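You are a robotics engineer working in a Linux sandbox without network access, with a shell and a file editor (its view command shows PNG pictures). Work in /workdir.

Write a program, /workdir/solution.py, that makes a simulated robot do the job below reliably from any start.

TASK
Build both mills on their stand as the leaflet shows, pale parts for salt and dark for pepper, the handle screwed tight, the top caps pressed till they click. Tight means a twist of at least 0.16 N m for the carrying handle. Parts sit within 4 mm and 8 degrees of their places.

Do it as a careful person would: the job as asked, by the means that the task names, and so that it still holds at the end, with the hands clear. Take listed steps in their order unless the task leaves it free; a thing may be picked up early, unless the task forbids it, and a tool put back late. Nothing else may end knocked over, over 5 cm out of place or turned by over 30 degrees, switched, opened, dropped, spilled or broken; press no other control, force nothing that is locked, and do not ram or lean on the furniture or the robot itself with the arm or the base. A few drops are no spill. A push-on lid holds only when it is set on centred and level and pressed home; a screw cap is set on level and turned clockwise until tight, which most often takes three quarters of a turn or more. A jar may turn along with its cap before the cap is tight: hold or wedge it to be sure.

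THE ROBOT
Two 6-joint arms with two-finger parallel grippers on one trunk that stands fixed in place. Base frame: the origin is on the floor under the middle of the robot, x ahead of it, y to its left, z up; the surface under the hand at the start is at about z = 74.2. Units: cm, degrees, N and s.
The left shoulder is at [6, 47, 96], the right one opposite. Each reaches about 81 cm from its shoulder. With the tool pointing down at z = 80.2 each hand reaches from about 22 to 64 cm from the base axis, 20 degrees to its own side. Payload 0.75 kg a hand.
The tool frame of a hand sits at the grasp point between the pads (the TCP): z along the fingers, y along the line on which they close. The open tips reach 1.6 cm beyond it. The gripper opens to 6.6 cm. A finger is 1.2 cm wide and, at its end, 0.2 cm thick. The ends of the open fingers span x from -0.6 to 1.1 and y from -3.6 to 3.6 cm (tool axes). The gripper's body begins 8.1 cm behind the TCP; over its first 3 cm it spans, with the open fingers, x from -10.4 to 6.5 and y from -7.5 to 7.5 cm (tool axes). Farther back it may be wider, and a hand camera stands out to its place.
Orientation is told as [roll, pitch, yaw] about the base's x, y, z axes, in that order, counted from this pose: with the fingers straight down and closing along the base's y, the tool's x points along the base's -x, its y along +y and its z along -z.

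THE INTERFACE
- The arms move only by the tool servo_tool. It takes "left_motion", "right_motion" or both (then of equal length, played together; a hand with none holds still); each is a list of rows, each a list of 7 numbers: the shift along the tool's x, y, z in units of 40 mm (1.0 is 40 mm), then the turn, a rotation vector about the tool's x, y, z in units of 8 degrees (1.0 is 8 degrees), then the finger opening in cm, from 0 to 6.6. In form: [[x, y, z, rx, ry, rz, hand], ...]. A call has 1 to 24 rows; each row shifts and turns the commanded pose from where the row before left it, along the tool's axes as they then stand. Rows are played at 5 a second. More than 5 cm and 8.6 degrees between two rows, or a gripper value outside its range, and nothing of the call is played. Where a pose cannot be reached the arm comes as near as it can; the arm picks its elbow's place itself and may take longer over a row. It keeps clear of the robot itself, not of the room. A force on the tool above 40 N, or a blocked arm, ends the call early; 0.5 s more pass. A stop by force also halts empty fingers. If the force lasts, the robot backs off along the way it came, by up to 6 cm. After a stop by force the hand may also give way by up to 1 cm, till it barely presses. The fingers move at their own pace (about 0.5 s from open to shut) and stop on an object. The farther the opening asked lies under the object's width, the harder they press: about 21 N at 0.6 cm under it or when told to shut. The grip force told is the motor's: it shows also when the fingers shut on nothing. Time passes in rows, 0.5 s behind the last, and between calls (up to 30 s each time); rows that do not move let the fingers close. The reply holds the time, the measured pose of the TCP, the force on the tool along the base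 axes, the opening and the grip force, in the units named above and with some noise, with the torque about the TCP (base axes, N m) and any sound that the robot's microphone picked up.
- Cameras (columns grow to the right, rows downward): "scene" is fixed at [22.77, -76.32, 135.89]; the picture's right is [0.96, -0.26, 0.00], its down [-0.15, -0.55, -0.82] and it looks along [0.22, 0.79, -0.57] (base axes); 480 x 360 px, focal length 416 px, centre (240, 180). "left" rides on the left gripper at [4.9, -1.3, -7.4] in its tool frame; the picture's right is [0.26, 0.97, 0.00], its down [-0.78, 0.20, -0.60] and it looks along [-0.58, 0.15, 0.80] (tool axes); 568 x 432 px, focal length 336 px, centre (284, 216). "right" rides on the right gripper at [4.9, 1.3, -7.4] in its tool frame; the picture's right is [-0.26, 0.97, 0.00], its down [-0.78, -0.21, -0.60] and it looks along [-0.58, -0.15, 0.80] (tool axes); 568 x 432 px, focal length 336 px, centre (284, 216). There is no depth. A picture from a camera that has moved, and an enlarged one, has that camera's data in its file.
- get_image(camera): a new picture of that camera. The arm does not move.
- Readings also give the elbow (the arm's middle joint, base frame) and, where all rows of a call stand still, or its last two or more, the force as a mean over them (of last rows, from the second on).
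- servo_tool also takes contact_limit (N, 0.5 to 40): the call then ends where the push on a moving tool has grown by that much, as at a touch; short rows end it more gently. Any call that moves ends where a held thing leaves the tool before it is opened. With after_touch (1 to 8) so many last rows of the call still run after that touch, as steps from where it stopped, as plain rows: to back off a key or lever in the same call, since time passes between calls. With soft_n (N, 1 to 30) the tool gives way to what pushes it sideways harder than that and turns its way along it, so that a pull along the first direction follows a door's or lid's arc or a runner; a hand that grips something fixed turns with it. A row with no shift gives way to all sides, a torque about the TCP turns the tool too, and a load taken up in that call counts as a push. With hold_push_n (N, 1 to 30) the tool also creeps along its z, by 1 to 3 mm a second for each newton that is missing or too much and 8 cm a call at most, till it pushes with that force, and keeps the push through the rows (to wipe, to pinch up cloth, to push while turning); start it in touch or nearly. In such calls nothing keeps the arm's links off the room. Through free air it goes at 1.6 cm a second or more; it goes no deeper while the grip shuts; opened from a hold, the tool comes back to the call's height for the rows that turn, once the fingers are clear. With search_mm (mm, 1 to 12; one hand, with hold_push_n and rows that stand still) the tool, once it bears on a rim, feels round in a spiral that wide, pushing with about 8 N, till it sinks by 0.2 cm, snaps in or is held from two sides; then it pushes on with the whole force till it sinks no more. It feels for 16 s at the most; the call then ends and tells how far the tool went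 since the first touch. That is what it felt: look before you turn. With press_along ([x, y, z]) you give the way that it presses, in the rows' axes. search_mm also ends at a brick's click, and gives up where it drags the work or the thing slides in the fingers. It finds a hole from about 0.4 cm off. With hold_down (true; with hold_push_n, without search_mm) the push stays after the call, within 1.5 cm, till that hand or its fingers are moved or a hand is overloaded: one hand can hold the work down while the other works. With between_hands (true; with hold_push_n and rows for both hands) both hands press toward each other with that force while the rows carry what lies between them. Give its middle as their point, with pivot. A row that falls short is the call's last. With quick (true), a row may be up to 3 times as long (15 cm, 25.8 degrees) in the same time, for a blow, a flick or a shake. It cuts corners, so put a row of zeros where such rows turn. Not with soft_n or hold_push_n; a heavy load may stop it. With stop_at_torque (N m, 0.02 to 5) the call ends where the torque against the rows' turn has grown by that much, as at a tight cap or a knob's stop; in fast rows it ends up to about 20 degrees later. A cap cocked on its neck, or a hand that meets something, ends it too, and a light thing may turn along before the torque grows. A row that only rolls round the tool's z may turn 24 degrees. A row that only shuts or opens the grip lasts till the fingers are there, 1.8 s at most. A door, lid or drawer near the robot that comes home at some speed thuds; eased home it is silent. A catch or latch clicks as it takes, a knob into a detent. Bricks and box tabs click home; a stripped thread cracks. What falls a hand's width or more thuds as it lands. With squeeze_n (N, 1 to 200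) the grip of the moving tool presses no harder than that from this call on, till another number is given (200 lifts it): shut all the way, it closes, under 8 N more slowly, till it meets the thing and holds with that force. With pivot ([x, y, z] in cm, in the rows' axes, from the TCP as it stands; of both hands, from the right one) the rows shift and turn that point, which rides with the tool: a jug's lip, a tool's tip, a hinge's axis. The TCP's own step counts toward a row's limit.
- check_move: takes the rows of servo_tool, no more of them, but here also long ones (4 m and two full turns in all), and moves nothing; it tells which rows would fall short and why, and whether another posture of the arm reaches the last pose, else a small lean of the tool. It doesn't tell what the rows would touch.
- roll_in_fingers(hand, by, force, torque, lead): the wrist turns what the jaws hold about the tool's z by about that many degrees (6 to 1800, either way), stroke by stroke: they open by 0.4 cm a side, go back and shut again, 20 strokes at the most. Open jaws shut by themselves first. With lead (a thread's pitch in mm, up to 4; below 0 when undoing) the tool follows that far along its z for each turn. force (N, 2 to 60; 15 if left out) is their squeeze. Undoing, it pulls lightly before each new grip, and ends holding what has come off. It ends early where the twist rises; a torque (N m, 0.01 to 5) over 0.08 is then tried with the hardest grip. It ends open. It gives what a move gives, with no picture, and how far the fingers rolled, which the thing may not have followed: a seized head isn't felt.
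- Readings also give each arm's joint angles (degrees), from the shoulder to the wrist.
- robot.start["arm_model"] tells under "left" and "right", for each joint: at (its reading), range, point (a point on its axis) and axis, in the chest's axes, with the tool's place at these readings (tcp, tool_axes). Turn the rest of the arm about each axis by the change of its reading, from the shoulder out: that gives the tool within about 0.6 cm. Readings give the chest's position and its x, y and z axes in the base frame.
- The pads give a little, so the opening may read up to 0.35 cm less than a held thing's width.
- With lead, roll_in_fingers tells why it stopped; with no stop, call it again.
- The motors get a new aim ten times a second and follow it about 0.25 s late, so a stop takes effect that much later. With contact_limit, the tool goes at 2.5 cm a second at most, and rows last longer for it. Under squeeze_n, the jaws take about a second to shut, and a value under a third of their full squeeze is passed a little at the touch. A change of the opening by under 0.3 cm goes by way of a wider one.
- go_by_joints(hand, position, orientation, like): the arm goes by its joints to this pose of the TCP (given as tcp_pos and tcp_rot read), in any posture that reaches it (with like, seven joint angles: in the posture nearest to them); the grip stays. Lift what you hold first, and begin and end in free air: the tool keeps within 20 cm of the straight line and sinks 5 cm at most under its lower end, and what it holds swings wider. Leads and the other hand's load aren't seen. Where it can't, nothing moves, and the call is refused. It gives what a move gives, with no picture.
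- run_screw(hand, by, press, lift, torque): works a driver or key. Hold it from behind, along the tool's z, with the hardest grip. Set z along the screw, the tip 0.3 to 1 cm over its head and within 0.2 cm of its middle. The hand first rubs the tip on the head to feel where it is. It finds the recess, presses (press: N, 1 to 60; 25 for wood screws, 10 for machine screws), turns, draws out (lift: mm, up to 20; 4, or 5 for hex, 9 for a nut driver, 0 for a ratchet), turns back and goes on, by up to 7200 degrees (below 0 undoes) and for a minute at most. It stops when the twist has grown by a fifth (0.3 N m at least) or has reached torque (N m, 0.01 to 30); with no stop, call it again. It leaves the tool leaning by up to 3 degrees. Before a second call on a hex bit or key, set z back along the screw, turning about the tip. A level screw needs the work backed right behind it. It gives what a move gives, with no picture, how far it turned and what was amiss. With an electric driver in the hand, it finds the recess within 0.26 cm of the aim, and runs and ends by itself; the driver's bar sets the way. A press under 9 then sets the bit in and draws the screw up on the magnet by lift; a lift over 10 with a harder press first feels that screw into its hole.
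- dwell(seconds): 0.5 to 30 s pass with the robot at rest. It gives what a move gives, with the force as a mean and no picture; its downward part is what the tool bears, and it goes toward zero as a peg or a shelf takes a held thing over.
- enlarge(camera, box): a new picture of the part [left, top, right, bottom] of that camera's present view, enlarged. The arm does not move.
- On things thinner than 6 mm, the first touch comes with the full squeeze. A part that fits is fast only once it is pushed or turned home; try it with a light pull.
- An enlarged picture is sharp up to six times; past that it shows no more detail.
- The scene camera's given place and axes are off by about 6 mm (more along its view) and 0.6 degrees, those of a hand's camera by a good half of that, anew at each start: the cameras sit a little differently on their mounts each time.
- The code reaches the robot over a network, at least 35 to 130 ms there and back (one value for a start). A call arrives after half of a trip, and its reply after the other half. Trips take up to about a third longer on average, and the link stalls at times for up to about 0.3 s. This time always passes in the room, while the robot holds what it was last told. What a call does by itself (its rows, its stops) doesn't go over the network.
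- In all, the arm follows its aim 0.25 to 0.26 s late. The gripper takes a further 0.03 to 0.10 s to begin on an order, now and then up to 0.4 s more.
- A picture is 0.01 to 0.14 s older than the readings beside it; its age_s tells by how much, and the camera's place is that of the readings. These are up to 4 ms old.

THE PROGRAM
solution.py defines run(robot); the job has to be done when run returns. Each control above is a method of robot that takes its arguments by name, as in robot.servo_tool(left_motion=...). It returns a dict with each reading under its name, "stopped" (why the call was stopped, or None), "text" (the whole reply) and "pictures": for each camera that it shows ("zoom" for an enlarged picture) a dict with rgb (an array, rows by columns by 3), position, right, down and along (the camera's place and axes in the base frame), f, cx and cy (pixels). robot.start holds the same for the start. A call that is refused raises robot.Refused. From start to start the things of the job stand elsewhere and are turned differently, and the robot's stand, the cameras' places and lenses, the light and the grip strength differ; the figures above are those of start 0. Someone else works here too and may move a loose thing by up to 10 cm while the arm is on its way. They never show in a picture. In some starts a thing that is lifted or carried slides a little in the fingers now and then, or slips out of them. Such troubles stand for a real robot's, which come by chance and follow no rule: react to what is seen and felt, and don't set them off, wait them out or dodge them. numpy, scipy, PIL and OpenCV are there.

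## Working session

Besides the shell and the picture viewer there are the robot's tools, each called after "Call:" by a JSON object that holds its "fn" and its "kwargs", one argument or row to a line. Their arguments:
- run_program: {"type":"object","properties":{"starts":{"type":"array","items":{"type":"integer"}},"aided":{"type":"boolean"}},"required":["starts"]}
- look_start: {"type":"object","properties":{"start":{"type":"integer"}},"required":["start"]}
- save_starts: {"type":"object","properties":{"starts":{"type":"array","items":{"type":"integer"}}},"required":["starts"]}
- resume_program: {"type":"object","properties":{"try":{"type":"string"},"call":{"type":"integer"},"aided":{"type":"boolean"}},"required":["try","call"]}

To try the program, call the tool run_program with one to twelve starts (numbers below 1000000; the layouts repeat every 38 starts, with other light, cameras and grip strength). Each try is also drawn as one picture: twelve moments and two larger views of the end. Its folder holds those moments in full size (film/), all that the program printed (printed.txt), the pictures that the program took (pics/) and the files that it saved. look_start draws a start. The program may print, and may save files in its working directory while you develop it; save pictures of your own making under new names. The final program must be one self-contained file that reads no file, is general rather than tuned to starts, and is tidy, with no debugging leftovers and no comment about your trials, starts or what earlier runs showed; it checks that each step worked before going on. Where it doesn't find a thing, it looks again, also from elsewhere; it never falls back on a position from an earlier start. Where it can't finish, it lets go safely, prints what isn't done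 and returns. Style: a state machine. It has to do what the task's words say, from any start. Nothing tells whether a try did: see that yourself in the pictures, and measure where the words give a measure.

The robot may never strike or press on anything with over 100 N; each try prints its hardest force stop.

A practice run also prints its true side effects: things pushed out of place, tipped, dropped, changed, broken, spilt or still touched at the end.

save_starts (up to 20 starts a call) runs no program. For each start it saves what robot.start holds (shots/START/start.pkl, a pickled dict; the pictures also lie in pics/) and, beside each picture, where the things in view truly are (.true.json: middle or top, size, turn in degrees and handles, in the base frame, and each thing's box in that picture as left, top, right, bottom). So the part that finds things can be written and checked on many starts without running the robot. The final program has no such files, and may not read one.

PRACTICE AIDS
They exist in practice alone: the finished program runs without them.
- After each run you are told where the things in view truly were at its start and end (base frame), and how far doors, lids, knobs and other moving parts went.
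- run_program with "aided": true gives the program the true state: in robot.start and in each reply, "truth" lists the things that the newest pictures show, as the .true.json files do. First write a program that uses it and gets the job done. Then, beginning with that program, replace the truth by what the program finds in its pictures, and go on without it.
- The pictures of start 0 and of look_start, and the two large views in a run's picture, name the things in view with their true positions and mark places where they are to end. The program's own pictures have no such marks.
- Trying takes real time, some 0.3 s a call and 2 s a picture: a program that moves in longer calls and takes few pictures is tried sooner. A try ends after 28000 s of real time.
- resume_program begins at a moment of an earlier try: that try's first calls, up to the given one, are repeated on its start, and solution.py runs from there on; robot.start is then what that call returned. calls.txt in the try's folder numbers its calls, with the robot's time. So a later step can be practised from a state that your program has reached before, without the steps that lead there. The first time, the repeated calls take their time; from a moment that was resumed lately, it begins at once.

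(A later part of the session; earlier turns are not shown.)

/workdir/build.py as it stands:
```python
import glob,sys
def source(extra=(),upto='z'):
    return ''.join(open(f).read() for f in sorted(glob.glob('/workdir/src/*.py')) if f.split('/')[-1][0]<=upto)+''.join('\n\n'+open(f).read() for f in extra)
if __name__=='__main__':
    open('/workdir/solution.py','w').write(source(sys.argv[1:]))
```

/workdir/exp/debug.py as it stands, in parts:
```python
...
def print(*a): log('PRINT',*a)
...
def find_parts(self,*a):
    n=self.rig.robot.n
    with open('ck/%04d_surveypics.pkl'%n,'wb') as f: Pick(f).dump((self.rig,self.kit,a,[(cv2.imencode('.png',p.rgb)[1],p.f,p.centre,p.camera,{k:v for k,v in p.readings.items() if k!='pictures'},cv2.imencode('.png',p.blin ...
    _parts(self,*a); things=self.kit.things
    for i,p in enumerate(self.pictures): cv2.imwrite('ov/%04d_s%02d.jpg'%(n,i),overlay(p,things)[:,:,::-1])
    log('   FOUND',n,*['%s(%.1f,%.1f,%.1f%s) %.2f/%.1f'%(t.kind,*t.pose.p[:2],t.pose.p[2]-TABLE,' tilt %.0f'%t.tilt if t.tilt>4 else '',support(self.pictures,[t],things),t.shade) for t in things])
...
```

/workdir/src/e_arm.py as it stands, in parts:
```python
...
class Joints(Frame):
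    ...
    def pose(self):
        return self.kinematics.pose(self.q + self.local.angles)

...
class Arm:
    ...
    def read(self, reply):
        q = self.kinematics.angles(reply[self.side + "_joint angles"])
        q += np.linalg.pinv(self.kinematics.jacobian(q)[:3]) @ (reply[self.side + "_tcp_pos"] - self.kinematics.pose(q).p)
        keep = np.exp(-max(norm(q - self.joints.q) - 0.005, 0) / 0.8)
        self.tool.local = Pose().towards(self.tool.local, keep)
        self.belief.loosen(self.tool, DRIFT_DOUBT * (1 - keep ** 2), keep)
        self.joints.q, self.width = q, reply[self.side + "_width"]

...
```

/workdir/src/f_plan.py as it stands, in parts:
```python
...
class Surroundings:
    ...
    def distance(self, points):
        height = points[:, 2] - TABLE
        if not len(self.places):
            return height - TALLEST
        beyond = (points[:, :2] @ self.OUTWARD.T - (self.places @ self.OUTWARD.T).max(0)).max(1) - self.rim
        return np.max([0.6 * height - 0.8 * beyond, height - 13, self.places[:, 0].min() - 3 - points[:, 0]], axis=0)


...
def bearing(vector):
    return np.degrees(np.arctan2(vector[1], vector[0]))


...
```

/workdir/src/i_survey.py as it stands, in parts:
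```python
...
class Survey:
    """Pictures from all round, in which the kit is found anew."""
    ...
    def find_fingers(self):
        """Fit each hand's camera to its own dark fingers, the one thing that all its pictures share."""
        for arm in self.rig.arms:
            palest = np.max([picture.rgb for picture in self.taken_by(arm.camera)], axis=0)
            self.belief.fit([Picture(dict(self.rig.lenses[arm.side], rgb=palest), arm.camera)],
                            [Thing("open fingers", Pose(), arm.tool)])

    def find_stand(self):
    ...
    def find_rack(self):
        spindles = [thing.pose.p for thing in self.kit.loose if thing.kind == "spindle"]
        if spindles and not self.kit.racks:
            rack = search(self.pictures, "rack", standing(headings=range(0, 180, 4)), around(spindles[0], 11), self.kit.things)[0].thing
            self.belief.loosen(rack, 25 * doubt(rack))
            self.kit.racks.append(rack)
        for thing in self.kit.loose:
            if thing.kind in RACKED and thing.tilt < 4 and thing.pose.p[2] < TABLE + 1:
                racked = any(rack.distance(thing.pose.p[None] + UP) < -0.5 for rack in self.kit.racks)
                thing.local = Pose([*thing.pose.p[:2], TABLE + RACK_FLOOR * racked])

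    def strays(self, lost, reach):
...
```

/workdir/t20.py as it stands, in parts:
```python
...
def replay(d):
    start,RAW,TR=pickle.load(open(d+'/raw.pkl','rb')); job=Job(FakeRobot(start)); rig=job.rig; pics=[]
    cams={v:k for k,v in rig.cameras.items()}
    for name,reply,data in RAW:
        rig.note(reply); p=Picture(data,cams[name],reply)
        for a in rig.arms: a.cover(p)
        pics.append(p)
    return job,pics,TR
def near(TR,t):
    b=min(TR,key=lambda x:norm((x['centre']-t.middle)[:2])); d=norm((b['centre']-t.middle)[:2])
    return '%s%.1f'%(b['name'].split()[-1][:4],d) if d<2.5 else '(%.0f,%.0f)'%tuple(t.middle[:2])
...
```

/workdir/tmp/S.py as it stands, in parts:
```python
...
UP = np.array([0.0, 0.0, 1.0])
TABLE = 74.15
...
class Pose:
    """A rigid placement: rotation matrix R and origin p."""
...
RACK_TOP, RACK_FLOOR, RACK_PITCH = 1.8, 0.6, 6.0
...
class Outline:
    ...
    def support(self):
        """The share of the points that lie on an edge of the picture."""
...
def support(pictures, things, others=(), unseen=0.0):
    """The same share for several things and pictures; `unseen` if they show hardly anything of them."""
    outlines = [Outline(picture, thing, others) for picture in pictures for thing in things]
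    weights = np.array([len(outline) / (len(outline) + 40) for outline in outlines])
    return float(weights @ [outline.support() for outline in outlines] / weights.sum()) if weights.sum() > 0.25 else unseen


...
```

```bash
cd /workdir && cat > t28.py <<'EOF'
from t20 import *
for d in sys.argv[1:]:
    job,pics,TR=replay(d); t0=time.time()
    s=Survey(job.rig,job.kit,pics); s.find_fingers(); s.find_stand(); t1=time.time(); s.find_parts(None,12,[])
    print(d,'%.0f %.0f s'%(t1-t0,time.time()-t1),[(t.kind,near(TR,t),round(t.pose.p[2]-TABLE,1),round(support(pics,[t],job.kit.things),2)) for t in job.kit.things],bearing(job.kit.racks[0].pose.R[:,0]),job.kit.racks[0].pose.p,[(t['centre'],t['yaw']) for t in TR if 'spindle' in t['name']])
EOF
export OMP_NUM_THREADS=1; python3 t28.py runs/016_start0 runs/017_start9 2>&1 | sed 's/np.float64//g' & sleep 3; python3 t28.py runs/016_start7 runs/017_start3 2>&1 | sed 's/np.float64//g'; wait
```

```text
runs/016_start0 3 33 s [('stand', 'stan0.3', (-0.0), 0.75), ('rack', 'spin0.3', (-0.1), 0.78), ('head', 'head0.2', (0.0), 0.81), ('collar', 'coll0.3', (-0.0), 0.72), ('collar', 'coll0.4', (-0.0), 0.7), ('head', 'head0.4', (-0.0), 0.76), ('cap', '(41,8)', (0.0), 0.76), ('ring', 'ring0.2', (0.0), 0.7), ('ring', 'ring0.4', (0.0), 0.64), ('handle', 'hand0.2', (-0.0), 0.76), ('spring', 'spri0.3', (0.0), 0.68), ('cap', '(55,11)', (-0.0), 0.72), ('foot', 'foot0.3', (-0.1), 0.59), ('spindle', 'spin0.3', (0.2), 0.74), ('barrel', 'barr0.2', (-0.1), 0.68), ('barrel', 'barr0.4', (-0.1), 0.67), ('spring', 'spri0.1', (0.0), 0.65), ('spindle', 'spin0.4', (0.2), 0.64), ('foot', 'foot0.3', (-0.1), 0.58)] 90.4113166293665 [61.39 -5.22 74.06] [([61.5, 0.5, 81.5], -90.0), ([61.5, -5.5, 81.5], -90.0)]
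runs/017_start9 2 32 s [('stand', 'stan0.8', (-0.1), 0.76), ('rack', 'spin0.7', (-0.1), 0.81), ('head', 'head0.7', (-0.0), 0.88), ('head', 'head0.7', (-0.0), 0.81), ('cap', '(40,12)', (-0.0), 0.79), ('ring', 'ring0.8', (-0.0), 0.75), ('ring', 'ring0.8', (-0.0), 0.71), ('collar', 'coll0.7', (-0.1), 0.75), ('collar', 'coll0.8', (-0.0), 0.67), ('handle', 'hand0.5', (0.3), 0.63), ('cap', 'cap0.8', (-0.0), 0.74), ('foot', 'foot0.9', (-0.0), 0.64), ('foot', 'foot0.8', (-0.0), 0.62), ('spring', 'spri0.8', (0.1), 0.65), ('spindle', 'spin0.6', (0.1), 0.75), ('spring', 'spri0.8', (0.0), 0.56), ('barrel', 'barr0.7', (-0.1), 0.72), ('spindle', 'spin0.6', (0.2), 0.71), ('barrel', 'barr0.7', (-0.1), 0.66)] 87.76676359057092 [62.08  4.38 74.04] [([63.0, 10.4, 81.5], -92.0), ([62.8, 4.4, 81.5], -92.0)]
runs/016_start7 3 33 s [('stand', 'stan0.4', (-0.0), 0.74), ('rack', 'spin0.4', (-0.1), 0.78), ('head', 'head0.4', (0.0), 0.82), ('handle', 'hand0.3', (0.0), 0.75), ('ring', 'ring0.5', (0.0), 0.68), ('collar', 'coll0.4', (-0.0), 0.68), ('collar', 'coll0.3', (-0.0), 0.72), ('spring', 'spri0.3', (-0.0), 0.66), ('spring', 'spri0.4', (-0.0), 0.63), ('cap', '(58,-18)', (-0.0), 0.75), ('foot', 'foot0.5', (0.0), 0.61), ('head', 'head0.2', (-0.1), 0.74), ('cap', '(53,11)', (0.0), 0.76), ('ring', 'ring0.2', (0.0), 0.61), ('barrel', 'barr0.4', (-0.1), 0.7), ('spindle', 'spin0.2', (0.2), 0.67), ('barrel', 'barr0.3', (-0.0), 0.66), ('spindle', 'spin0.3', (0.1), 0.69), ('foot', 'foot0.4', (-0.1), 0.55)] 106.77176699896556 [61.98 -6.17 74.06] [([60.5, -0.3, 81.5], -73.0), ([62.3, -6.0, 81.5], -73.0)]
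runs/017_start3 3 33 s [('stand', 'stan0.4', (-0.0), 0.74), ('rack', 'spin0.4', (-0.0), 0.78), ('head', 'head0.4', (0.1), 0.84), ('head', 'head0.3', (0.0), 0.79), ('handle', 'hand0.3', (0.0), 0.76), ('collar', 'coll0.3', (-0.0), 0.72), ('ring', 'ring0.3', (0.0), 0.66), ('collar', 'coll0.5', (-0.0), 0.69), ('cap', '(51,19)', (-0.1), 0.76), ('ring', 'ring0.5', (0.0), 0.67), ('foot', 'foot0.5', (-0.1), 0.57), ('barrel', 'barr0.5', (-0.0), 0.66), ('cap', '(67,-29)', (-0.1), 0.7), ('foot', 'foot0.3', (-0.1), 0.58), ('spring', 'spri0.4', (0.0), 0.6), ('spindle', 'spin0.4', (0.2), 0.7), ('barrel', 'barr0.3', (-0.0), 0.65), ('spindle', 'spin0.3', (0.2), 0.66), ('spring', 'spri0.5', (-0.0), 0.58)] 85.95347048932565 [59.54 -6.   74.12] [([60.2, 0.3, 81.5], -94.0), ([59.8, -5.7, 81.5], -94.0)]
```

```bash
cd /workdir && python3 - <<'EOF'
s=open('src/i_survey.py').read()
a='''                racked = any(rack.distance(thing.pose.p[None] + UP) < -0.5 for rack in self.kit.racks)
                thing.local = Pose([*thing.pose.p[:2], TABLE + RACK_FLOOR * racked])
'''
b='''                base = np.r_[thing.pose.p[:2], TABLE + RACK_FLOOR]
                thing.local = Pose(base - UP * RACK_FLOOR * all(rack.distance(base[None]) > 0 for rack in self.kit.racks))
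'''
assert a in s
open('src/i_survey.py','w').write(s.replace(a,b))
EOF
python3 build.py exp/debug.py
```

```text
(no output)
```

Call:
{"fn": "run_program", "kwargs": {
  "starts": [0,7,9],
  "aided": true
}}

```text
start 0: the program ran to its end; ended at 1144 s after 692 calls; force stops 0; side effects: none; picture: runs/023_start0/film.png
truly, at the start (base frame, cm): mill stand middle [49.2, -5.5, 76.1], turned -90.0 degrees; mill foot middle [30.3, 2.5, 75.0], turned -44.0 degrees; salt spindle middle [61.5, 0.5, 81.5], turned -90.0 degrees; mill spring middle [39.4, -7.0, 75.1], turned -65.0 degrees; grinding ring middle [30.5, 16.7, 75.6], turned -164.0 degrees; mill barrel middle [60.9, 12.2, 77.6], turned -173.0 degrees; guide collar middle [39.2, 16.7, 75.0], turned -98.0 degrees; salt head middle [51.9, 17.7, 75.7], turned -77.0 degrees; mill foot middle [32.0, -6.5, 75.0], turned -90.0 degrees; pepper spindle middle [61.5, -5.5, 81.5], turned -90.0 degrees; mill spring middle [32.8, -27.1, 75.1], turned 34.0 degrees; grinding ring middle [37.7, -18.3, 75.6], turned 87.0 degrees; mill barrel middle [59.1, -19.6, 77.6], turned -67.0 degrees; guide collar middle [40.0, 1.4, 75.0], turned -4.0 degrees; pepper head middle [49.9, -22.4, 75.7], turned 89.0 degrees; carrying handle middle [62.5, -26.2, 82.4], turned -108.0 degrees
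truly, at the end (base frame, cm): mill stand middle [49.4, -5.4, 76.1], turned -90.0 degrees; mill foot middle [50.2, 1.9, 76.7], turned 22.0 degrees; salt spindle middle [50.2, 1.9, 83.0], turned -104.0 degrees; mill spring middle [50.1, 1.8, 79.4], turned -48.0 degrees; mill barrel middle [60.9, 12.2, 77.6], turned -173.0 degrees; guide collar middle [39.2, 16.7, 75.0], turned -98.0 degrees; salt head middle [51.9, 17.7, 75.7], turned -77.0 degrees; mill foot middle [50.2, -12.9, 76.7], turned -149.0 degrees; pepper spindle middle [50.3, -12.8, 83.0], turned -88.0 degrees; mill spring middle [50.3, -12.7, 79.4], turned 106.0 degrees; grinding ring middle [37.7, -18.3, 75.6], turned 87.0 degrees; mill barrel middle [59.1, -19.6, 77.6], turned -67.0 degrees; guide collar middle [40.0, 1.4, 75.0], turned -4.0 degrees; pepper head middle [49.9, -22.4, 75.7], turned 89.0 degrees; carrying handle middle [50.1, -5.4, 84.8], turned -79.0 degrees; top cap middle [40.9, 8.0, 75.0], turned -63.0 degrees

start 7: the program ran to its end; ended at 1372 s after 913 calls; force stops 0; side effects: none; picture: runs/023_start7/film.png
truly, at the start (base frame, cm): mill stand middle [49.5, -6.6, 76.1], turned -86.0 degrees; mill foot middle [33.6, 0.1, 75.0], turned -136.0 degrees; salt spindle middle [60.5, -0.3, 81.5], turned -73.0 degrees; mill spring middle [38.4, -7.1, 75.1], turned 23.0 degrees; grinding ring middle [63.6, 16.1, 75.5], turned -13.0 degrees; mill barrel middle [59.8, 8.9, 77.6], turned -89.0 degrees; guide collar middle [40.6, 16.2, 75.0], turned -22.0 degrees; salt head middle [52.4, 19.7, 75.6], turned -49.0 degrees; mill foot middle [32.0, -15.5, 75.0], turned -97.0 degrees; pepper spindle middle [62.3, -6.0, 81.5], turned -73.0 degrees; mill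 spring middle [38.3, -14.2, 75.1], turned 49.0 degrees; grinding ring middle [33.7, -22.4, 75.6], turned -2.0 degrees; mill barrel middle [64.6, -20.1, 77.6], turned -85.0 degrees; guide collar middle [40.9, -25.1, 75.0], turned -94.0 degrees; pepper head middle [53.4, -24.5, 75.7], turned -125.0 degrees; carrying handle middle [48.6, 11.0, 82.4], turned -115.0 degrees
truly, at the end (base frame, cm): mill stand middle [49.5, -6.5, 76.1], turned -86.0 degrees; mill foot middle [49.9, 0.8, 76.7], turned -75.0 degrees; salt spindle middle [50.0, 0.7, 83.1], turned -50.0 degrees; mill spring middle [50.1, 0.7, 79.5], turned 2.0 degrees; grinding ring middle [50.0, 0.7, 77.6], turned 0.0 degrees; mill barrel middle [50.0, 0.6, 81.1], turned -108.0 degrees; guide collar middle [50.1, 0.6, 84.8], turned -57.0 degrees; salt head middle [50.1, 0.6, 87.2], turned -95.0 degrees; mill foot middle [50.7, -13.9, 76.7], turned -149.0 degrees; pepper spindle middle [50.7, -13.9, 83.0], turned -128.0 degrees; mill spring middle [50.9, -13.8, 79.4], turned 109.0 degrees; grinding ring middle [50.6, -13.8, 77.6], turned 63.0 degrees; mill barrel middle [50.6, -13.8, 81.1], turned -103.0 degrees; guide collar middle [50.7, -13.8, 84.8], turned -80.0 degrees; pepper head middle [50.7, -13.9, 87.2], turned -134.0 degrees; carrying handle middle [50.3, -6.5, 84.8], turned -127.0 degrees

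start 9: the program ran to its end; ended at 603 s after 300 calls; force stops 0; side effects: none; picture: runs/023_start9/film.png
truly, at the start (base frame, cm): mill stand middle [50.5, 4.8, 76.1], turned -94.0 degrees; mill foot middle [32.9, 9.2, 75.0], turned 72.0 degrees; salt spindle middle [63.0, 10.4, 81.5], turned -92.0 degrees; mill spring middle [35.0, 15.6, 75.1], turned -67.0 degrees; grinding ring middle [34.8, 20.6, 75.6], turned -83.0 degrees; mill barrel middle [63.9, 19.6, 77.6], turned 13.0 degrees; guide collar middle [43.5, 26.9, 74.9], turned -74.0 degrees; salt head middle [55.3, 23.2, 75.7], turned -90.0 degrees; mill foot middle [34.3, -8.4, 75.0], turned -96.0 degrees; pepper spindle middle [62.8, 4.4, 81.5], turned -92.0 degrees; mill spring middle [34.8, -2.7, 75.1], turned 154.0 degrees; grinding ring middle [34.2, -16.1, 75.6], turned -94.0 degrees; mill barrel middle [65.8, -11.7, 77.6], turned 16.0 degrees; guide collar middle [41.7, -14.8, 75.0], turned -100.0 degrees; pepper head middle [53.4, -12.2, 75.7], turned -71.0 degrees; carrying handle middle [62.5, -1.6, 83.0], turned -92.0 degrees
truly, at the end (base frame, cm): mill stand middle [50.5, 4.8, 76.1], turned -94.0 degrees; mill foot middle [32.9, 9.2, 75.0], turned 72.0 degrees; salt spindle middle [63.0, 10.4, 81.5], turned -93.0 degrees; grinding ring middle [34.8, 20.6, 75.6], turned -83.0 degrees; mill barrel middle [63.9, 19.6, 77.6], turned 13.0 degrees; guide collar middle [43.5, 26.9, 74.9], turned -74.0 degrees; salt head middle [55.3, 23.2, 75.7], turned -90.0 degrees; mill foot middle [34.3, -8.4, 75.0], turned -96.0 degrees; pepper spindle middle [62.7, 4.4, 81.5], turned -93.0 degrees; mill spring middle [34.8, -2.7, 75.1], turned 154.0 degrees; grinding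 ring middle [34.2, -16.1, 75.6], turned -94.0 degrees; mill barrel middle [65.8, -11.7, 77.6], turned 16.0 degrees; guide collar middle [41.7, -14.8, 75.0], turned -100.0 degrees; pepper head middle [53.4, -12.2, 75.7], turned -71.0 degrees; carrying handle middle [50.6, 6.4, 85.4], turned -33.0 degrees; top cap middle [28.1, -22.8, 75.0], turned 130.0 degrees
```

```bash
cd /workdir; for s in 0 7 9; do echo == $s; grep -n "PRINT\|!!\|Error\|END\|^[0-9]* choose" runs/023_start$s/out.txt | cut -c1-200; done
```

```text
== 0
23:40 choose ('handle', None) t=53 real=120 cpu=40
255:268 choose ('foot', 'salt') t=403 real=539 cpu=49
282:289 choose ('foot', 'pepper') t=437 real=572 cpu=52
310:313 choose ('spindle', 'salt') t=471 real=615 cpu=55
338:335 choose ('spindle', 'pepper') t=502 real=652 cpu=58
342:PRINT Trouble in 'approach': the right arm has no free way
365:376 choose ('spindle', 'pepper') t=560 real=766 cpu=108
394:403 choose ('spring', 'salt') t=621 real=831 cpu=113
431:438 choose ('spring', 'pepper') t=667 real=891 cpu=117
468:474 choose ('ring', 'salt') t=718 real=951 cpu=122
484:PRINT Trouble in 'grasp': the fingers shut to 0.0 cm on the ring
507:528 choose ('ring', 'salt') t=793 real=1074 cpu=150
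522:PRINT Trouble in 'grasp': the fingers shut to 0.0 cm on the ring
545:581 choose ('ring', 'salt') t=890 real=1219 cpu=182
550:PRINT Trouble in 'approach': the ring is not seen where it should be
573:625 choose ('ring', 'salt') t=983 real=1372 cpu=222
582:631 choose ('ring', 'salt') t=1023 real=1420 cpu=224
597:PRINT Trouble in 'grasp': the fingers shut to 0.0 cm on the ring
619:683 choose ('ring', 'salt') t=1096 real=1537 cpu=255
626:687 choose ('ring', 'salt') t=1134 real=1571 cpu=257
633:690 choose ('ring', 'salt') t=1137 real=1577 cpu=258
637:PRINT Not done: salt ring, pepper ring, salt barrel, pepper barrel, salt collar, pepper collar, salt head, pepper head, salt cap, pepper cap
638:END 692 10
== 7
23:40 choose ('handle', None) t=55 real=130 cpu=40
85:PRINT Trouble in 'regrip': the handle is not seen where it should be
109:142 choose ('handle', None) t=220 real=370 cpu=98
321:349 choose ('foot', 'salt') t=562 real=747 cpu=108
352:375 choose ('foot', 'pepper') t=603 real=802 cpu=112
392:408 choose ('spindle', 'salt') t=649 real=864 cpu=116
425:438 choose ('spindle', 'pepper') t=688 real=913 cpu=119
463:471 choose ('spring', 'salt') t=737 real=967 cpu=123
501:506 choose ('spring', 'pepper') t=785 real=1054 cpu=128
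534:536 choose ('ring', 'salt') t=834 real=1141 cpu=133
556:557 choose ('ring', 'salt') t=870 real=1190 cpu=136
606:600 choose ('ring', 'pepper') t=928 real=1314 cpu=142
646:636 choose ('barrel', 'salt') t=987 real=1405 cpu=147
686:673 choose ('barrel', 'pepper') t=1042 real=1499 cpu=153
727:709 choose ('collar', 'salt') t=1095 real=1596 cpu=157
774:754 choose ('collar', 'pepper') t=1148 real=1734 cpu=163
813:789 choose ('head', 'salt') t=1195 real=1834 cpu=168
846:820 choose ('head', 'pepper') t=1238 real=1922 cpu=173
881:853 choose ('cap', 'salt') t=1282 real=2015 cpu=177
911:   !! 880 servo_tool None snap
917:886 choose ('cap', 'pepper') t=1324 real=2122 cpu=181
943:   !! 906 servo_tool None snap
949:911 choose  t=1364 real=2195 cpu=184
954:PRINT Both mills are built, the handle is tight and the caps have clicked.
955:END 913 0
== 9
23:40 choose ('handle', None) t=53 real=127 cpu=38
50:PRINT Trouble in 'engage': the left arm has no free way
75:106 choose ('handle', None) t=176 real=303 cpu=90
76:PRINT Trouble in 'choose': no hand can take the handle
98:145 choose ('handle', None) t=256 real=435 cpu=135
99:PRINT Trouble in 'choose': no hand can take the handle
121:184 choose ('handle', None) t=336 real=598 cpu=220
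122:PRINT Trouble in 'choose': no hand can take the handle
144:223 choose ('handle', None) t=414 real=759 cpu=310
145:PRINT Trouble in 'choose': no hand can take the handle
166:260 choose ('handle', None) t=492 real=919 cpu=397
167:PRINT Trouble in 'choose': no hand can take the handle
189:299 choose ('handle', None) t=572 real=1139 cpu=539
190:PRINT Trouble in 'choose': no hand can take the handle
194:PRINT Not done: handle, salt foot, pepper foot, salt spindle, pepper spindle, salt spring, pepper spring, salt ring, pepper ring, salt barrel, pepper barrel, salt collar, pepper collar, salt head,
195:END 300 17
```

```bash
cd /workdir && sed -n '22,51p;73,76p' runs/023_start9/out.txt | cut -c1-260
```

```text
   FOUND 40 stand(49.8,4.7,0.0) 0.76/0.0 rack(62.1,4.4,0.0) 0.82/0.0 head(52.7,-12.3,0.1) 0.88/4.4 head(54.7,23.2,0.1) 0.81/4.9 cap(40.4,11.7,0.0) 0.79/4.8 collar(41.0,-14.9,-0.0) 0.77/4.9 ring(34.0,20.6,0.0) 0.71/5.1 ring(33.4,-16.2,0.0) 0.74/4.0 handle(61.8,
40 choose ('handle', None) t=53 real=127 cpu=38
   plan right handle [61.84 -1.63 74.82] lean 55 heading 59  []
40 approach ('handle', None) t=53 real=128 cpu=39
      play 41 r 20 err [-0.11  0.08 -0.14] [ 0.02  0.25 -0.45 -0.73  0.76  0.72] F [-12.9, -7.0, 2.0] M [-0.13, 0.13, 0.2] w 5.23 0.1
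   see 42 x1 0.78 r handle:0.78(96) moved [-0.05 -0.09  0.02] tilt 0.0 true [62.5, -1.6, 83.0] tilt 0 err [-0.71 -0.12  0.1 ]
      play 43 r 5 err [ 0.09 -0.08  0.11] [-0.08 -0.02 -0.23 -0.49  0.18  0.28] F [-15.9, -10.2, 1.4] M [0.14, -0.15, -0.2] w 5.23 0.1
   see 44 x1 0.77 r handle:0.77(111) moved [-0.01 -0.07  0.  ] tilt 0.1 true [62.5, -1.6, 83.0] tilt 0 err [-0.72 -0.17  0.1 ]
44 grasp ('handle', None) t=90 real=155 cpu=40
      play 46 r 4 err [-0.07 -0.07 -0.1 ] [ 0.05 -0.16  0.3  -0.62 -0.01  0.32] F [-17.4, -11.1, 1.4] M [0.18, -0.15, -0.17] w 5.23 0.1
   settle 46 +0 [-0.05 -0.07 -0.09] -> [-0.05 -0.07 -0.09] [-0.42 -0.03 -0.02] True
      play 48 r 6 err [-0.09 -0.01 -1.45] [ 0.06  0.92  0.55  0.25 -0.47 -0.41] F [-1.8, 0.4, -6.9] M [0.17, -0.15, -0.12] w 2.65 32.8
48 carry ('handle', None) t=96 real=161 cpu=40
      play 49 r 11 err [-0.11  0.09  0.71] [ 0.19 -0.64  0.16 -0.8  -0.24  0.57] F [-1.3, -1.4, 2.8] M [-0.02, -0.05, 0.0] w 2.65 32.2
49 align ('handle', None) t=98 real=164 cpu=40
      play 50 r 4 err [0.01 0.02 0.12] [ 0.05 -0.04 -0.18 -0.5   0.23  0.72] F [1.5, 2.5, 3.5] M [-0.2, 0.2, -0.03] w 2.65 32.1
      play 51 l 19 err [-0.32  0.1  -0.15] [-0.36 -0.17  0.76  0.28 -0.14 -0.62] F [0.1, -3.5, 3.9] M [0.13, 0.01, 0.14] w 6.59 0.0
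   see 54 x1 0.65 rls handle:0.77(78)/0.80(187)/0.72(175) stand:0.00(0)/0.70(144)/0.61(340) moved [-0.13  0.37  0.  ] tilt 0.3 true [51.1, 5.0, 87.9] tilt 0 err [-0.71 -0.05  0.03]
      play 56 r 2 err [0.08 0.02 0.33] [-0.08 -0.11 -0.42  0.46  0.46 -0.82] F [1.7, 3.1, 4.2] M [-0.21, 0.21, -0.02] w 2.65 31.9
      play 57 r 2 err [ 0.05 -0.03  0.06] [-0.01 -0.02 -0.06 -0.4   0.04  0.81] F [3.4, 2.9, 3.1] M [-0.21, 0.21, -0.04] w 2.65 31.5
   settle 55 +2 [-0.2   0.31  0.91] -> [0.01 0.03 0.08] [ 0.11  0.25 -0.45] True
   see 60 x1 0.63 rls handle:0.76(78)/0.75(194)/0.70(179) stand:0.00(0)/0.65(134)/0.61(330) moved [ 0.    0.02 -0.05] tilt 0.3 true [51.4, 4.8, 86.9] tilt 0 err [-0.79 -0.11  0.05]
   settle 61 +0 [ 0.    0.05 -0.06] -> [ 0.    0.05 -0.06] [ 0.15  0.25 -0.45] True
61 thread ('handle', None) t=110 real=185 cpu=42
      play 62 r 4 err [ 0.08 -0.01  0.02] [-0.1   0.09 -0.2   0.55  0.13 -0.48] F [-0.7, 1.0, 5.4] M [-0.31, 0.34, -0.06] w 2.65 32.4
62 lower ('handle', None) t=112 real=186 cpu=42
62 engage ('handle', None) t=112 real=186 cpu=42
      play 63 r 12 err [0.07 0.29 0.45] [ -3.14  -9.53  17.73   0.3  -20.4   -6.49] F [-5.4, -9.4, 3.9] M [0.0, 0.16, 0.16] w 2.63 31.7
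PRINT Trouble in 'engage': the left arm has no free way
63 recover ('handle', None) t=114 real=189 cpu=42
      play 106 r 9 err [ 0.06 -0.08  0.03] [-0.27 -0.68  0.52  0.03 -0.8  -0.36] F [7.4, 4.2, 3.3] M [0.24, -0.17, 0.03] w 6.6 0.1
   FOUND 106 stand(49.8,4.7,0.0) 0.74/0.0 rack(62.1,4.4,0.0) 0.74/0.0 head(52.8,-12.3,0.1) 0.85/4.4 cap(40.4,11.7,0.0) 0.80/4.8 collar(41.0,-14.9,-0.0) 0.76/4.8 head(54.7,23.3,0.1) 0.81/4.9 ring(34.0,20.6,-0.0) 0.70/5.1 ring(33.4,-16.2,0.0) 0.72/3.9 cap(27.3,-
106 choose ('handle', None) t=176 real=303 cpu=90
PRINT Trouble in 'choose': no hand can take the handle
```

```bash
cd /workdir && sed -n '330,342p;468,485p;506,523p' runs/023_start0/out.txt | grep -v "play" | cut -c1-460
```

```text
   settle 329 +1 [0.3  0.   1.15] -> [-0.07  0.03  0.1 ] [-0.39 -0.25  1.18] True
330 thread ('spindle', 'salt') t=498 real=645 cpu=57
331 lower ('spindle', 'salt') t=499 real=647 cpu=57
331 release ('spindle', 'salt') t=499 real=647 cpu=57
333 inspect ('spindle', 'salt') t=502 real=649 cpu=57
   see 335 x1 0.74 lr spindle:0.70(61)/0.77(130) moved [ 0.01 -0.11  0.03] tilt 0.2 true [50.2, 1.9, 83.0] tilt 0 err [-0.22  0.13 -0.03]
335 choose ('spindle', 'pepper') t=502 real=652 cpu=58
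   plan right spindle [61.4  -5.19 74.6 ] lean 55 heading 77  []
335 approach ('spindle', 'pepper') t=502 real=652 cpu=58
PRINT Trouble in 'approach': the right arm has no free way
474 choose ('ring', 'salt') t=718 real=951 cpu=122
   plan left ring [30.13 16.83 74.18] lean 45 heading -1  []
474 approach ('ring', 'salt') t=718 real=951 cpu=123
   see 477 x1 0.71 l ring:0.71(145) moved [ 0.07  0.04 -0.  ] tilt 0.4 true [30.5, 16.7, 75.6] tilt 0 err [-0.31  0.17 -0.03]
   see 479 x1 0.72 l ring:0.72(145) moved [ 0.02  0.01 -0.  ] tilt 0.6 true [30.5, 16.7, 75.6] tilt 0 err [-0.29  0.18 -0.03]
479 grasp ('ring', 'salt') t=728 real=960 cpu=123
   settle 481 +5 [-4.07 -0.58  5.15] -> [ 0.63 -1.57  8.8 ] [ -9.09   0.5  -24.73] False
PRINT Trouble in 'grasp': the fingers shut to 0.0 cm on the ring
487 recover ('ring', 'salt') t=738 real=968 cpu=123
   FOUND 528 stand(49.2,-5.1,0.0) 0.74/0.0 rack(61.4,-5.2,0.0) 0.72/0.0 handle(50.0,-5.1,2.5) 0.75/4.4 foot(50.1,2.2,1.7) 0.54/4.8 foot(50.2,-12.6,1.7) 0.54/4.8 spindle(50.0,2.1,2.2) 0.69/5.3 spindle(50.2,-12.5,2.1) 0.76/4.0 spring(49.9,2.1,4.3) 0.56/4.9 spring(50.3,-12.4,4.3) 0.54/5.0 head(49.9,-22.2,0.1) 0.82/4.4 collar(39.8,1.7,-0.0) 0.71/4.8 cap(40.6,8.3,0.0) 0.77/4.9 head(51.7,18.0,0.1) 0.74/5.0 collar(38.9,16.9,0.0) 0.71/5.0 ring(37.6,-18.1,-0.0) 0.6
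528 choose ('ring', 'salt') t=793 real=1074 cpu=150
   plan left ring [30.11 16.9  74.15] lean 45 heading -1  []
528 approach ('ring', 'salt') t=793 real=1075 cpu=151
   see 530 x1 0.70 l ring:0.70(129) moved [0.06 0.01 0.01] tilt 0.3 true [30.5, 16.7, 75.6] tilt 0 err [-0.33  0.21 -0.04]
   see 532 x1 0.71 l ring:0.71(130) moved [0.   0.01 0.  ] tilt 0.4 true [30.5, 16.7, 75.6] tilt 0 err [-0.33  0.22 -0.04]
532 grasp ('ring', 'salt') t=825 real=1113 cpu=152
   settle 534 +5 [-3.34  1.53  5.15] -> [-6.07  0.52  3.17] [ -2.2   27.61 -22.76] False
PRINT Trouble in 'grasp': the fingers shut to 0.0 cm on the ring
540 recover ('ring', 'salt') t=835 real=1123 cpu=152
```

```bash
cd /workdir && grep "see \|^[0-9]* [a-z]" runs/023_start7/out.txt | grep "see " | cut -c4-190 | sed 's/true .*tilt [0-9]* //' | head -130
```

```text
see 42 x1 0.78 r handle:0.78(92) moved [ 0.02 -0.08  0.02] tilt 0.1 err [-0.2  -0.02  0.06]
see 44 x1 0.77 r handle:0.77(113) moved [-0.05 -0.05  0.02] tilt 0.2 err [-0.24 -0.07  0.08]
see 55 x2 0.67 rls handle:0.70(66)/0.82(175)/0.73(168) stand:0.00(0)/0.74(174)/0.60(365) moved [ 0.21 -0.04 -0.01] tilt 0.8 err [-0.31 -0.11  0.04]
see 65 x1 0.65 rls handle:0.73(67)/0.78(190)/0.66(171) stand:0.00(0)/0.73(140)/0.57(355) moved [-0.25 -0.21  0.01] tilt 1.7 err [-0.26 -0.08  0.09]
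see 72 x1 0.65 rls handle:0.72(67)/0.78(194)/0.67(176) stand:0.00(0)/0.69(135)/0.62(348) moved [ 0.06  0.03 -0.02] tilt 0.1 err [-0.28 -0.15  0.  ]
see 84 x1 0.67 rls handle:0.74(65)/0.77(201)/0.70(169) stand:0.00(0)/0.74(184)/0.60(358) moved [-0.25 -0.12  0.05] tilt 0.9 err [-0.28 -0.15  0.07]
see 93 x1 0.67 rls handle:0.72(65)/0.77(210)/0.68(176) stand:0.00(0)/0.73(137)/0.62(347) moved [ 0.05 -0.04 -0.03] tilt 0.3 err [-0.35 -0.12  0.06]
see 101 x3 0.00 r handle:0.77(127) stand:0.00(0) moved [-0.16 -0.03 -0.04] tilt 0.6 err [-0.23 -0.05  0.12]
see 144 x1 0.75 r handle:0.75(97) moved [-0.01 -0.02 -0.  ] tilt 0.1 err [-0.25 -0.11  0.05]
see 146 x1 0.72 r handle:0.72(109) moved [-0.03 -0.01  0.02] tilt 0.3 err [-0.27 -0.11  0.07]
see 155 x2 0.56 r handle:0.72(133) stand:0.56(31) moved [-0.26  0.01  0.04] tilt 0.3 err [-0.35 -0.12  0.12]
see 168 x1 0.56 r handle:0.73(137) stand:0.56(46) moved [-0.01  0.02  0.02] tilt 0.4 err [-0.34 -0.1   0.13]
see 182 x1 0.56 r handle:0.75(136) stand:0.56(41) moved [-0.03  0.01 -0.02] tilt 0.5 err [-0.35 -0.09  0.21]
see 196 x1 0.55 r handle:0.75(134) stand:0.55(34) moved [-0.04  0.02 -0.03] tilt 0.6 err [-0.38 -0.08  0.18]
see 210 x1 0.56 r handle:0.73(134) stand:0.56(34) moved [-0.01  0.01 -0.03] tilt 0.7 err [-0.39 -0.07  0.14]
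see 224 x1 0.55 r handle:0.76(132) stand:0.55(28) moved [-0.02  0.01 -0.03] tilt 0.8 err [-0.39 -0.07  0.21]
see 239 x1 0.55 r handle:0.65(134) stand:0.55(34) moved [-0.    0.01 -0.04] tilt 0.8 err [-0.4  -0.07  0.17]
see 253 x1 0.57 r handle:0.74(132) stand:0.57(31) moved [-0.02  0.01 -0.03] tilt 0.8 err [-0.41 -0.06  0.14]
see 267 x1 0.57 r handle:0.75(132) stand:0.57(30) moved [ 0.   -0.   -0.05] tilt 0.9 err [-0.5  -0.06  0.19]
see 282 x1 0.56 r handle:0.76(135) stand:0.56(46) moved [ 0.02  0.01 -0.03] tilt 0.8 err [-0.49 -0.06  0.16]
see 296 x1 0.57 r handle:0.75(134) stand:0.57(43) moved [-0.01  0.   -0.04] tilt 0.9 err [-0.49 -0.05  0.23]
see 310 x1 0.57 r handle:0.70(131) stand:0.57(31) moved [-0.02  0.   -0.03] tilt 0.9 err [-0.5  -0.05  0.19]
see 324 x1 0.55 r handle:0.74(132) stand:0.55(35) moved [-0.01 -0.   -0.04] tilt 0.9 err [-0.51 -0.05  0.15]
see 338 x1 0.57 r handle:0.73(130) stand:0.57(31) moved [-0.01 -0.   -0.04] tilt 0.9 err [-0.52 -0.05  0.21]
see 349 x1 0.71 rls handle:0.69(112)/0.70(128)/0.74(262) moved [ 0.3  -0.09 -0.16] tilt 0.1 err [-0.33 -0.08  0.05]
see 352 x2 0.57 l foot:0.57(321) moved [ 0.03 -0.29 -0.02] tilt 0.1 err [-0.25 -0.26 -0.15]
see 354 x1 0.63 l foot:0.63(381) moved [ 0.07 -0.09 -0.01] tilt 0.2 err [-0.18 -0.35 -0.16]
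see 363 x1 0.65 lr foot:0.63(371)/0.68(165) stand:0.76(89)/0.78(243) moved [-0.5   0.47 -0.07] tilt 1.1 err [-0.19 -0.16 -0.01]
see 368 x1 0.64 lr foot:0.65(371)/0.64(186) stand:0.68(95)/0.82(219) moved [-0.    0.03 -0.02] tilt 0.9 err [-0.24 -0.1  -0.02]
see 375 x1 0.63 lr foot:0.63(345)/0.63(251) moved [-0.06  0.1  -0.42] tilt 0.5 err [-0.19 -0.11  0.04]
see 378 x1 0.58 r foot:0.58(318) moved [-0.01  0.   -0.04] tilt 0.2 err [-0.37 -0.12  0.01]
see 380 x1 0.66 r foot:0.66(377) moved [-0.02  0.06 -0.03] tilt 0.3 err [-0.39 -0.06 -0.02]
see 389 x1 0.63 rl foot:0.64(366)/0.63(134) stand:0.64(90)/0.79(208) moved [ 0.07 -0.11  0.07] tilt 1.3 err [-0.28 -0.18 -0.03]
see 399 x1 0.64 rl foot:0.61(368)/0.66(158) stand:0.70(87)/0.71(233) moved [-0.08 -0.14  0.01] tilt 0.7 err [-0.21 -0.24  0.11]
see 408 x1 0.58 rl foot:0.57(342)/0.59(281) moved [-0.15 -0.06 -0.18] tilt 0.8 err [-0.22 -0.31  0.07]
see 411 x1 0.64 l spindle:0.64(58) moved [-0.05  0.02 -0.01] tilt 0.1 err [-0.27 -0.11 -0.02]
see 413 x1 0.71 l spindle:0.71(65) moved [ 0.05 -0.05  0.03] tilt 0.1 err [-0.21 -0.16  0.01]
see 424 x1 0.65 lrs spindle:0.78(36)/0.47(143)/0.78(45) foot:0.00(0)/0.69(275)/0.62(287) moved [ 0.29  0.1  -0.07] tilt 2.6 err [-0.23 -0.08 -0.  ]
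see 431 x1 0.63 lrs spindle:0.77(38)/0.57(151)/0.73(51) foot:0.00(0)/0.64(234)/0.62(279) moved [-0.05  0.08  0.06] tilt 0.1 err [-0.22 -0.14  0.06]
see 438 x1 0.74 lr spindle:0.81(69)/0.68(130) moved [-0.11  0.2  -0.19] tilt 0.1 err [-0.13 -0.22 -0.  ]
see 441 x1 0.73 r spindle:0.73(57) moved [ 0.06  0.15 -0.  ] tilt 0.1 err [-0.19 -0.06 -0.1 ]
see 443 x1 0.80 r spindle:0.80(63) moved [0.1  0.26 0.03] tilt 0.1 err [-0.1   0.21 -0.07]
see 453 x1 0.63 rl spindle:0.80(29)/0.60(150) foot:0.00(0)/0.63(313) moved [-0.13 -0.17 -0.13] tilt 0.8 err [-0.15 -0.16 -0.16]
see 462 x1 0.63 rl spindle:0.79(29)/0.60(150) foot:0.00(0)/0.63(311) moved [-0.1  -0.11  0.01] tilt 0.7 err [-0.15 -0.19 -0.16]
see 471 x1 0.63 rls spindle:0.69(58)/0.59(133)/0.62(64) moved [-0.08  0.07  0.03] tilt 0.4 err [-0.31 -0.17 -0.07]
see 474 x1 0.65 l spring:0.65(56) moved [ 0.04 -0.06 -0.  ] tilt 0.1 err [-0.2  -0.13  0.04]
see 476 x1 0.66 l spring:0.66(76) moved [-0.03  0.02 -0.03] tilt 0.2 err [-0.23 -0.12  0.  ]
see 487 x1 0.79 lrs spring:0.69(57)/0.92(30)/0.00(0) spindle:0.74(24)/0.77(43)/0.89(33) moved [0.1  0.31 0.08] tilt 1.0 err [-0.26 -0.14  0.1 ]
see 493 x1 0.72 lr spring:0.68(60)/0.77(27) spindle:0.79(35)/0.82(43) moved [0.01 0.06 0.01] tilt 0.7 err [-0.25 -0.16  0.07]
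see 497 x1 0.63 lr spring:0.63(60)/0.64(26) moved [-0.01  0.04 -0.06] tilt 0.4 err [-0.26 -0.13  0.19]
see 506 x1 0.63 lr spring:0.61(51)/0.66(46) moved [-0.03  0.06 -0.11] tilt 1.1 err [-0.2  -0.17  0.04]
see 509 x1 0.69 r spring:0.69(55) moved [ 0.01  0.05 -0.01] tilt 0.0 err [-0.32 -0.1   0.03]
see 511 x1 0.65 r spring:0.65(70) moved [ 0.06  0.02 -0.02] tilt 0.1 err [-0.26 -0.08  0.01]
see 521 x1 0.66 rl spring:0.70(47)/0.61(27) spindle:0.76(29)/0.80(46) moved [ 0.05 -0.19  0.1 ] tilt 0.8 err [-0.31 -0.21  0.05]
see 526 x1 0.73 rl spring:0.71(47)/0.75(32) moved [-0.02 -0.01 -0.02] tilt 0.5 err [-0.31 -0.26  0.14]
see 536 x1 0.63 rls spring:0.64(51)/0.58(49)/0.66(49) moved [ 0.09  0.04 -0.17] tilt 0.5 err [-0.3  -0.23 -0.02]
see 539 x1 0.69 l ring:0.69(148) moved [ 0.04 -0.05 -0.02] tilt 2.6 err [-0.05 -0.23  0.1 ]
see 541 x1 0.73 l ring:0.73(195) moved [ 0.   -0.01 -0.01] tilt 2.8 err [-0.05 -0.23  0.09]
see 550 x1 0.72 lrs ring:0.76(184)/0.20(4)/0.73(83) moved [ 0.14  0.15 -0.14] tilt 2.9 err [-0.31 -0.17 -0.04]
see 557 x1 0.78 lrs ring:0.77(178)/0.80(79)/0.77(107) moved [-0.04 -0.01 -0.07] tilt 1.0 err [-0.23 -0.21 -0.1 ]
see 559 x1 0.68 l ring:0.68(148) moved [-0.07 -0.18 -0.02] tilt 1.0 err [-0.3  -0.39 -0.11]
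see 561 x1 0.76 l ring:0.76(192) moved [0.   0.01 0.02] tilt 1.0 err [-0.3  -0.38 -0.09]
see 570 x1 0.70 lr ring:0.59(175)/0.83(94) spindle:0.85(18)/0.82(43) moved [0.14 0.38 0.05] tilt 0.3 err [-0.23 -0.14  0.02]
see 576 x1 0.70 lr ring:0.66(173)/0.75(115) moved [ 0.02  0.06 -0.05] tilt 1.1 err [-0.16 -0.15  0.11]
see 583 x1 0.62 lr ring:0.70(165)/0.76(85) foot:0.63(215)/0.61(275) moved [-0.07  0.13 -0.  ] tilt 0.3 err [-0.21 -0.19  0.12]
see 590 x1 0.59 lr ring:0.67(154)/0.75(97) foot:0.56(198)/0.62(237) moved [-0.11  0.15  0.08] tilt 2.6 err [-0.27 -0.19  0.09]
see 600 x1 0.84 lr ring:0.79(127)/0.88(132) moved [-0.03  0.06 -0.32] tilt 0.4 err [-0.18 -0.15  0.09]
see 603 x1 0.77 r ring:0.77(115) moved [ 0.03  0.02 -0.02] tilt 0.1 err [-0.35 -0.25 -0.06]
see 605 x1 0.77 r ring:0.77(163) moved [ 0.05 -0.01 -0.01] tilt 0.1 err [-0.3  -0.26 -0.07]
see 617 x1 0.69 rls ring:0.74(176)/0.71(105)/0.00(0) spindle:0.77(14)/0.76(36)/0.57(32) moved [ 0.02 -0.21  0.13] tilt 1.2 err [-0.28 -0.27  0.1 ]
see 622 x1 0.74 rl ring:0.76(175)/0.72(132) moved [ 0.06 -0.02 -0.04] tilt 0.7 err [-0.26 -0.23  0.05]
see 629 x1 0.61 rl ring:0.67(163)/0.74(119) foot:0.60(173)/0.63(278) moved [-0.01 -0.06  0.02] tilt 0.4 err [-0.22 -0.21  0.1 ]
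see 636 x1 0.67 rl ring:0.66(123)/0.69(132) moved [-0.05 -0.03 -0.12] tilt 0.1 err [-0.24 -0.27  0.1 ]
see 639 x1 0.60 l barrel:0.60(245) moved [-0.02  0.04 -0.  ] tilt 0.1 err [-0.23 -0.12  0.08]
see 641 x1 0.62 l barrel:0.62(315) moved [-0.01 -0.02  0.03] tilt 0.2 err [-0.24 -0.14  0.11]
see 651 x1 0.72 lrs barrel:0.67(268)/0.85(186)/0.66(160) spindle:0.00(0)/0.84(41)/0.89(58) moved [ 0.21  0.14 -0.06] tilt 1.0 err [-0.23 -0.19  0.07]
see 658 x1 0.70 lrs barrel:0.73(271)/0.71(200)/0.66(149) moved [ 0.01  0.01 -0.02] tilt 0.4 err [-0.21 -0.18  0.1 ]
see 665 x1 0.74 lrs barrel:0.76(257)/0.71(185)/0.75(78) ring:0.86(45)/0.89(160)/0.87(152) moved [-0.06  0.05 -0.01] tilt 0.2 err [-0.26 -0.19  0.08]
see 673 x1 0.73 lr barrel:0.73(246)/0.73(254) moved [-0.04  0.08 -0.02] tilt 0.4 err [-0.24 -0.21  0.09]
see 677 x1 0.69 r barrel:0.69(236) moved [0.01 0.03 0.  ] tilt 0.4 err [-0.26 -0.32  0.11]
see 679 x1 0.71 r barrel:0.71(306) moved [-0.03 -0.01  0.01] tilt 0.4 err [-0.29 -0.33  0.12]
see 688 x1 0.76 rl barrel:0.79(251)/0.74(193) spindle:0.73(1)/0.76(42) moved [ 0.   -0.02 -0.  ] tilt 0.6 err [-0.32 -0.28  0.09]
see 694 x1 0.78 rl barrel:0.73(251)/0.84(205) moved [-0.04 -0.02 -0.01] tilt 0.1 err [-0.33 -0.3   0.05]
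see 700 x1 0.61 rl barrel:0.69(242)/0.80(185) ring:0.54(33)/0.66(161) moved [ 0.06 -0.01 -0.01] tilt 0.1 err [-0.35 -0.23  0.09]
see 709 x1 0.75 rl barrel:0.69(234)/0.81(230) moved [-0.07 -0.03 -0.02] tilt 0.1 err [-0.34 -0.24  0.08]
see 712 x1 0.73 l collar:0.73(121) moved [ 0.02  0.06 -0.01] tilt 0.3 err [-0.19 -0.1  -0.08]
see 714 x1 0.75 l collar:0.75(133) moved [ 0.01  0.03 -0.01] tilt 0.2 err [-0.19 -0.07 -0.09]
see 724 x1 0.67 lrs collar:0.74(128)/0.63(130)/0.64(83) spindle:0.84(32)/0.94(36)/0.91(49) moved [0.09 0.13 0.1 ] tilt 0.5 err [-0.2  -0.13  0.03]
see 732 x1 0.66 lrs collar:0.70(128)/0.64(126)/0.63(82) moved [0.   0.02 0.01] tilt 0.3 err [-0.21 -0.15  0.05]
see 737 x1 0.67 lrs collar:0.70(120)/0.67(119)/0.62(78) barrel:0.97(117)/0.82(180)/1.00(202) moved [-0.01  0.02 -0.  ] tilt 0.1 err [-0.2  -0.14  0.01]
see 745 x1 0.63 lrs collar:0.67(121)/0.60(108)/0.63(77) barrel:0.92(131)/0.90(135)/1.04(182) moved [-0.02  0.01  0.02] tilt 0.7 err [-0.17 -0.22  0.03]
see 754 x1 0.68 lrs collar:0.72(130)/0.61(158)/0.73(100) moved [-0.01  0.2   0.02] tilt 0.1 err [-0.26 -0.11  0.14]
see 757 x1 0.83 r collar:0.83(111) moved [ 0.01  0.04 -0.02] tilt 0.3 err [-0.31 -0.23 -0.08]
see 759 x1 0.85 r collar:0.85(123) moved [-0.02 -0.01  0.01] tilt 0.4 err [-0.33 -0.24 -0.07]
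see 769 x1 0.67 rls collar:0.74(114)/0.62(114)/0.62(90) spindle:0.68(34)/0.80(36)/0.67(12) moved [0.11 0.14 0.06] tilt 1.0 err [-0.3  -0.23  0.1 ]
see 778 x1 0.66 rls collar:0.73(114)/0.57(119)/0.66(51) moved [-0.05 -0.01 -0.02] tilt 0.3 err [-0.28 -0.2   0.15]
see 782 x1 0.72 rl collar:0.77(107)/0.67(112) barrel:0.91(130)/0.76(181) moved [ 0.01 -0.03  0.04] tilt 0.3 err [-0.32 -0.24  0.02]
see 789 x1 0.73 rl collar:0.81(115)/0.66(159) moved [ 0.03 -0.02  0.02] tilt 0.1 err [-0.28 -0.24  0.12]
see 792 x1 0.77 l head:0.77(101) moved [-0.04  0.01  0.02] tilt 0.9 err [-0.2  -0.11  0.08]
see 794 x1 0.72 l head:0.72(127) moved [ 0.    0.04 -0.  ] tilt 1.1 err [-0.21 -0.07  0.08]
see 804 x1 0.73 lrs head:0.72(115)/0.75(105)/0.72(37) spindle:0.66(26)/0.90(36)/0.71(29) moved [0.14 0.14 0.04] tilt 0.5 err [-0.26 -0.18  0.15]
see 813 x1 0.73 lrs head:0.69(115)/0.77(103)/0.73(38) moved [ 0.01  0.   -0.01] tilt 0.3 err [-0.27 -0.15  0.11]
see 820 x1 0.75 lrs head:0.76(118)/0.71(94)/0.78(51) moved [-0.05  0.05 -0.04] tilt 1.1 err [-0.26 -0.12  0.15]
see 823 x1 0.76 r head:0.76(99) moved [ 0.02  0.12 -0.03] tilt 0.8 err [-0.31 -0.15  0.12]
see 825 x1 0.73 r head:0.73(112) moved [ 0.01  0.   -0.  ] tilt 1.0 err [-0.33 -0.19  0.11]
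see 837 x1 0.74 rls head:0.77(109)/0.80(96)/0.78(45) spindle:0.63(7)/0.79(37)/0.72(15) moved [-0.04 -0.1   0.12] tilt 1.5 err [-0.27 -0.31  0.15]
see 846 x1 0.73 rls head:0.71(109)/0.72(94)/0.81(20) moved [ 0.01 -0.02 -0.  ] tilt 0.0 err [-0.29 -0.24  0.15]
see 853 x1 0.72 rls head:0.78(107)/0.64(95)/0.74(35) moved [-0.24 -0.08 -0.02] tilt 0.4 err [-0.31 -0.23  0.15]
see 856 x1 0.86 l cap:0.86(55) moved [ 0.   -0.01 -0.  ] tilt 0.2 
see 858 x1 0.84 l cap:0.84(71) moved [ 0.02  0.   -0.  ] tilt 0.1 
see 868 x1 0.85 lrs cap:0.80(64)/0.90(36)/0.96(19) spindle:0.80(16)/0.91(14)/0.84(14) moved [0.08 0.19 0.02] tilt 0.5 
see 874 x1 0.83 lrs cap:0.77(66)/0.85(36)/0.93(18) spindle:0.81(6)/0.90(12)/0.80(6) moved [ 0.03 -0.03 -0.03] tilt 0.2 
see 886 x1 0.69 lrs cap:0.64(66)/0.73(66)/0.71(15) moved [-0.18  0.28  0.09] tilt 1.0 
see 889 x1 0.88 r cap:0.88(53) moved [ 0.01  0.05 -0.  ] tilt 0.2 
see 891 x1 0.84 r cap:0.84(69) moved [-0.05  0.02 -0.  ] tilt 0.1 
see 901 x1 0.82 rl cap:0.80(51)/0.86(18) spindle:0.78(16)/0.86(16) moved [ 0.02 -0.01 -0.02] tilt 1.3 
see 911 x1 0.71 rl cap:0.74(61)/0.69(68) moved [-0.14 -0.21  0.02] tilt 1.0 
```

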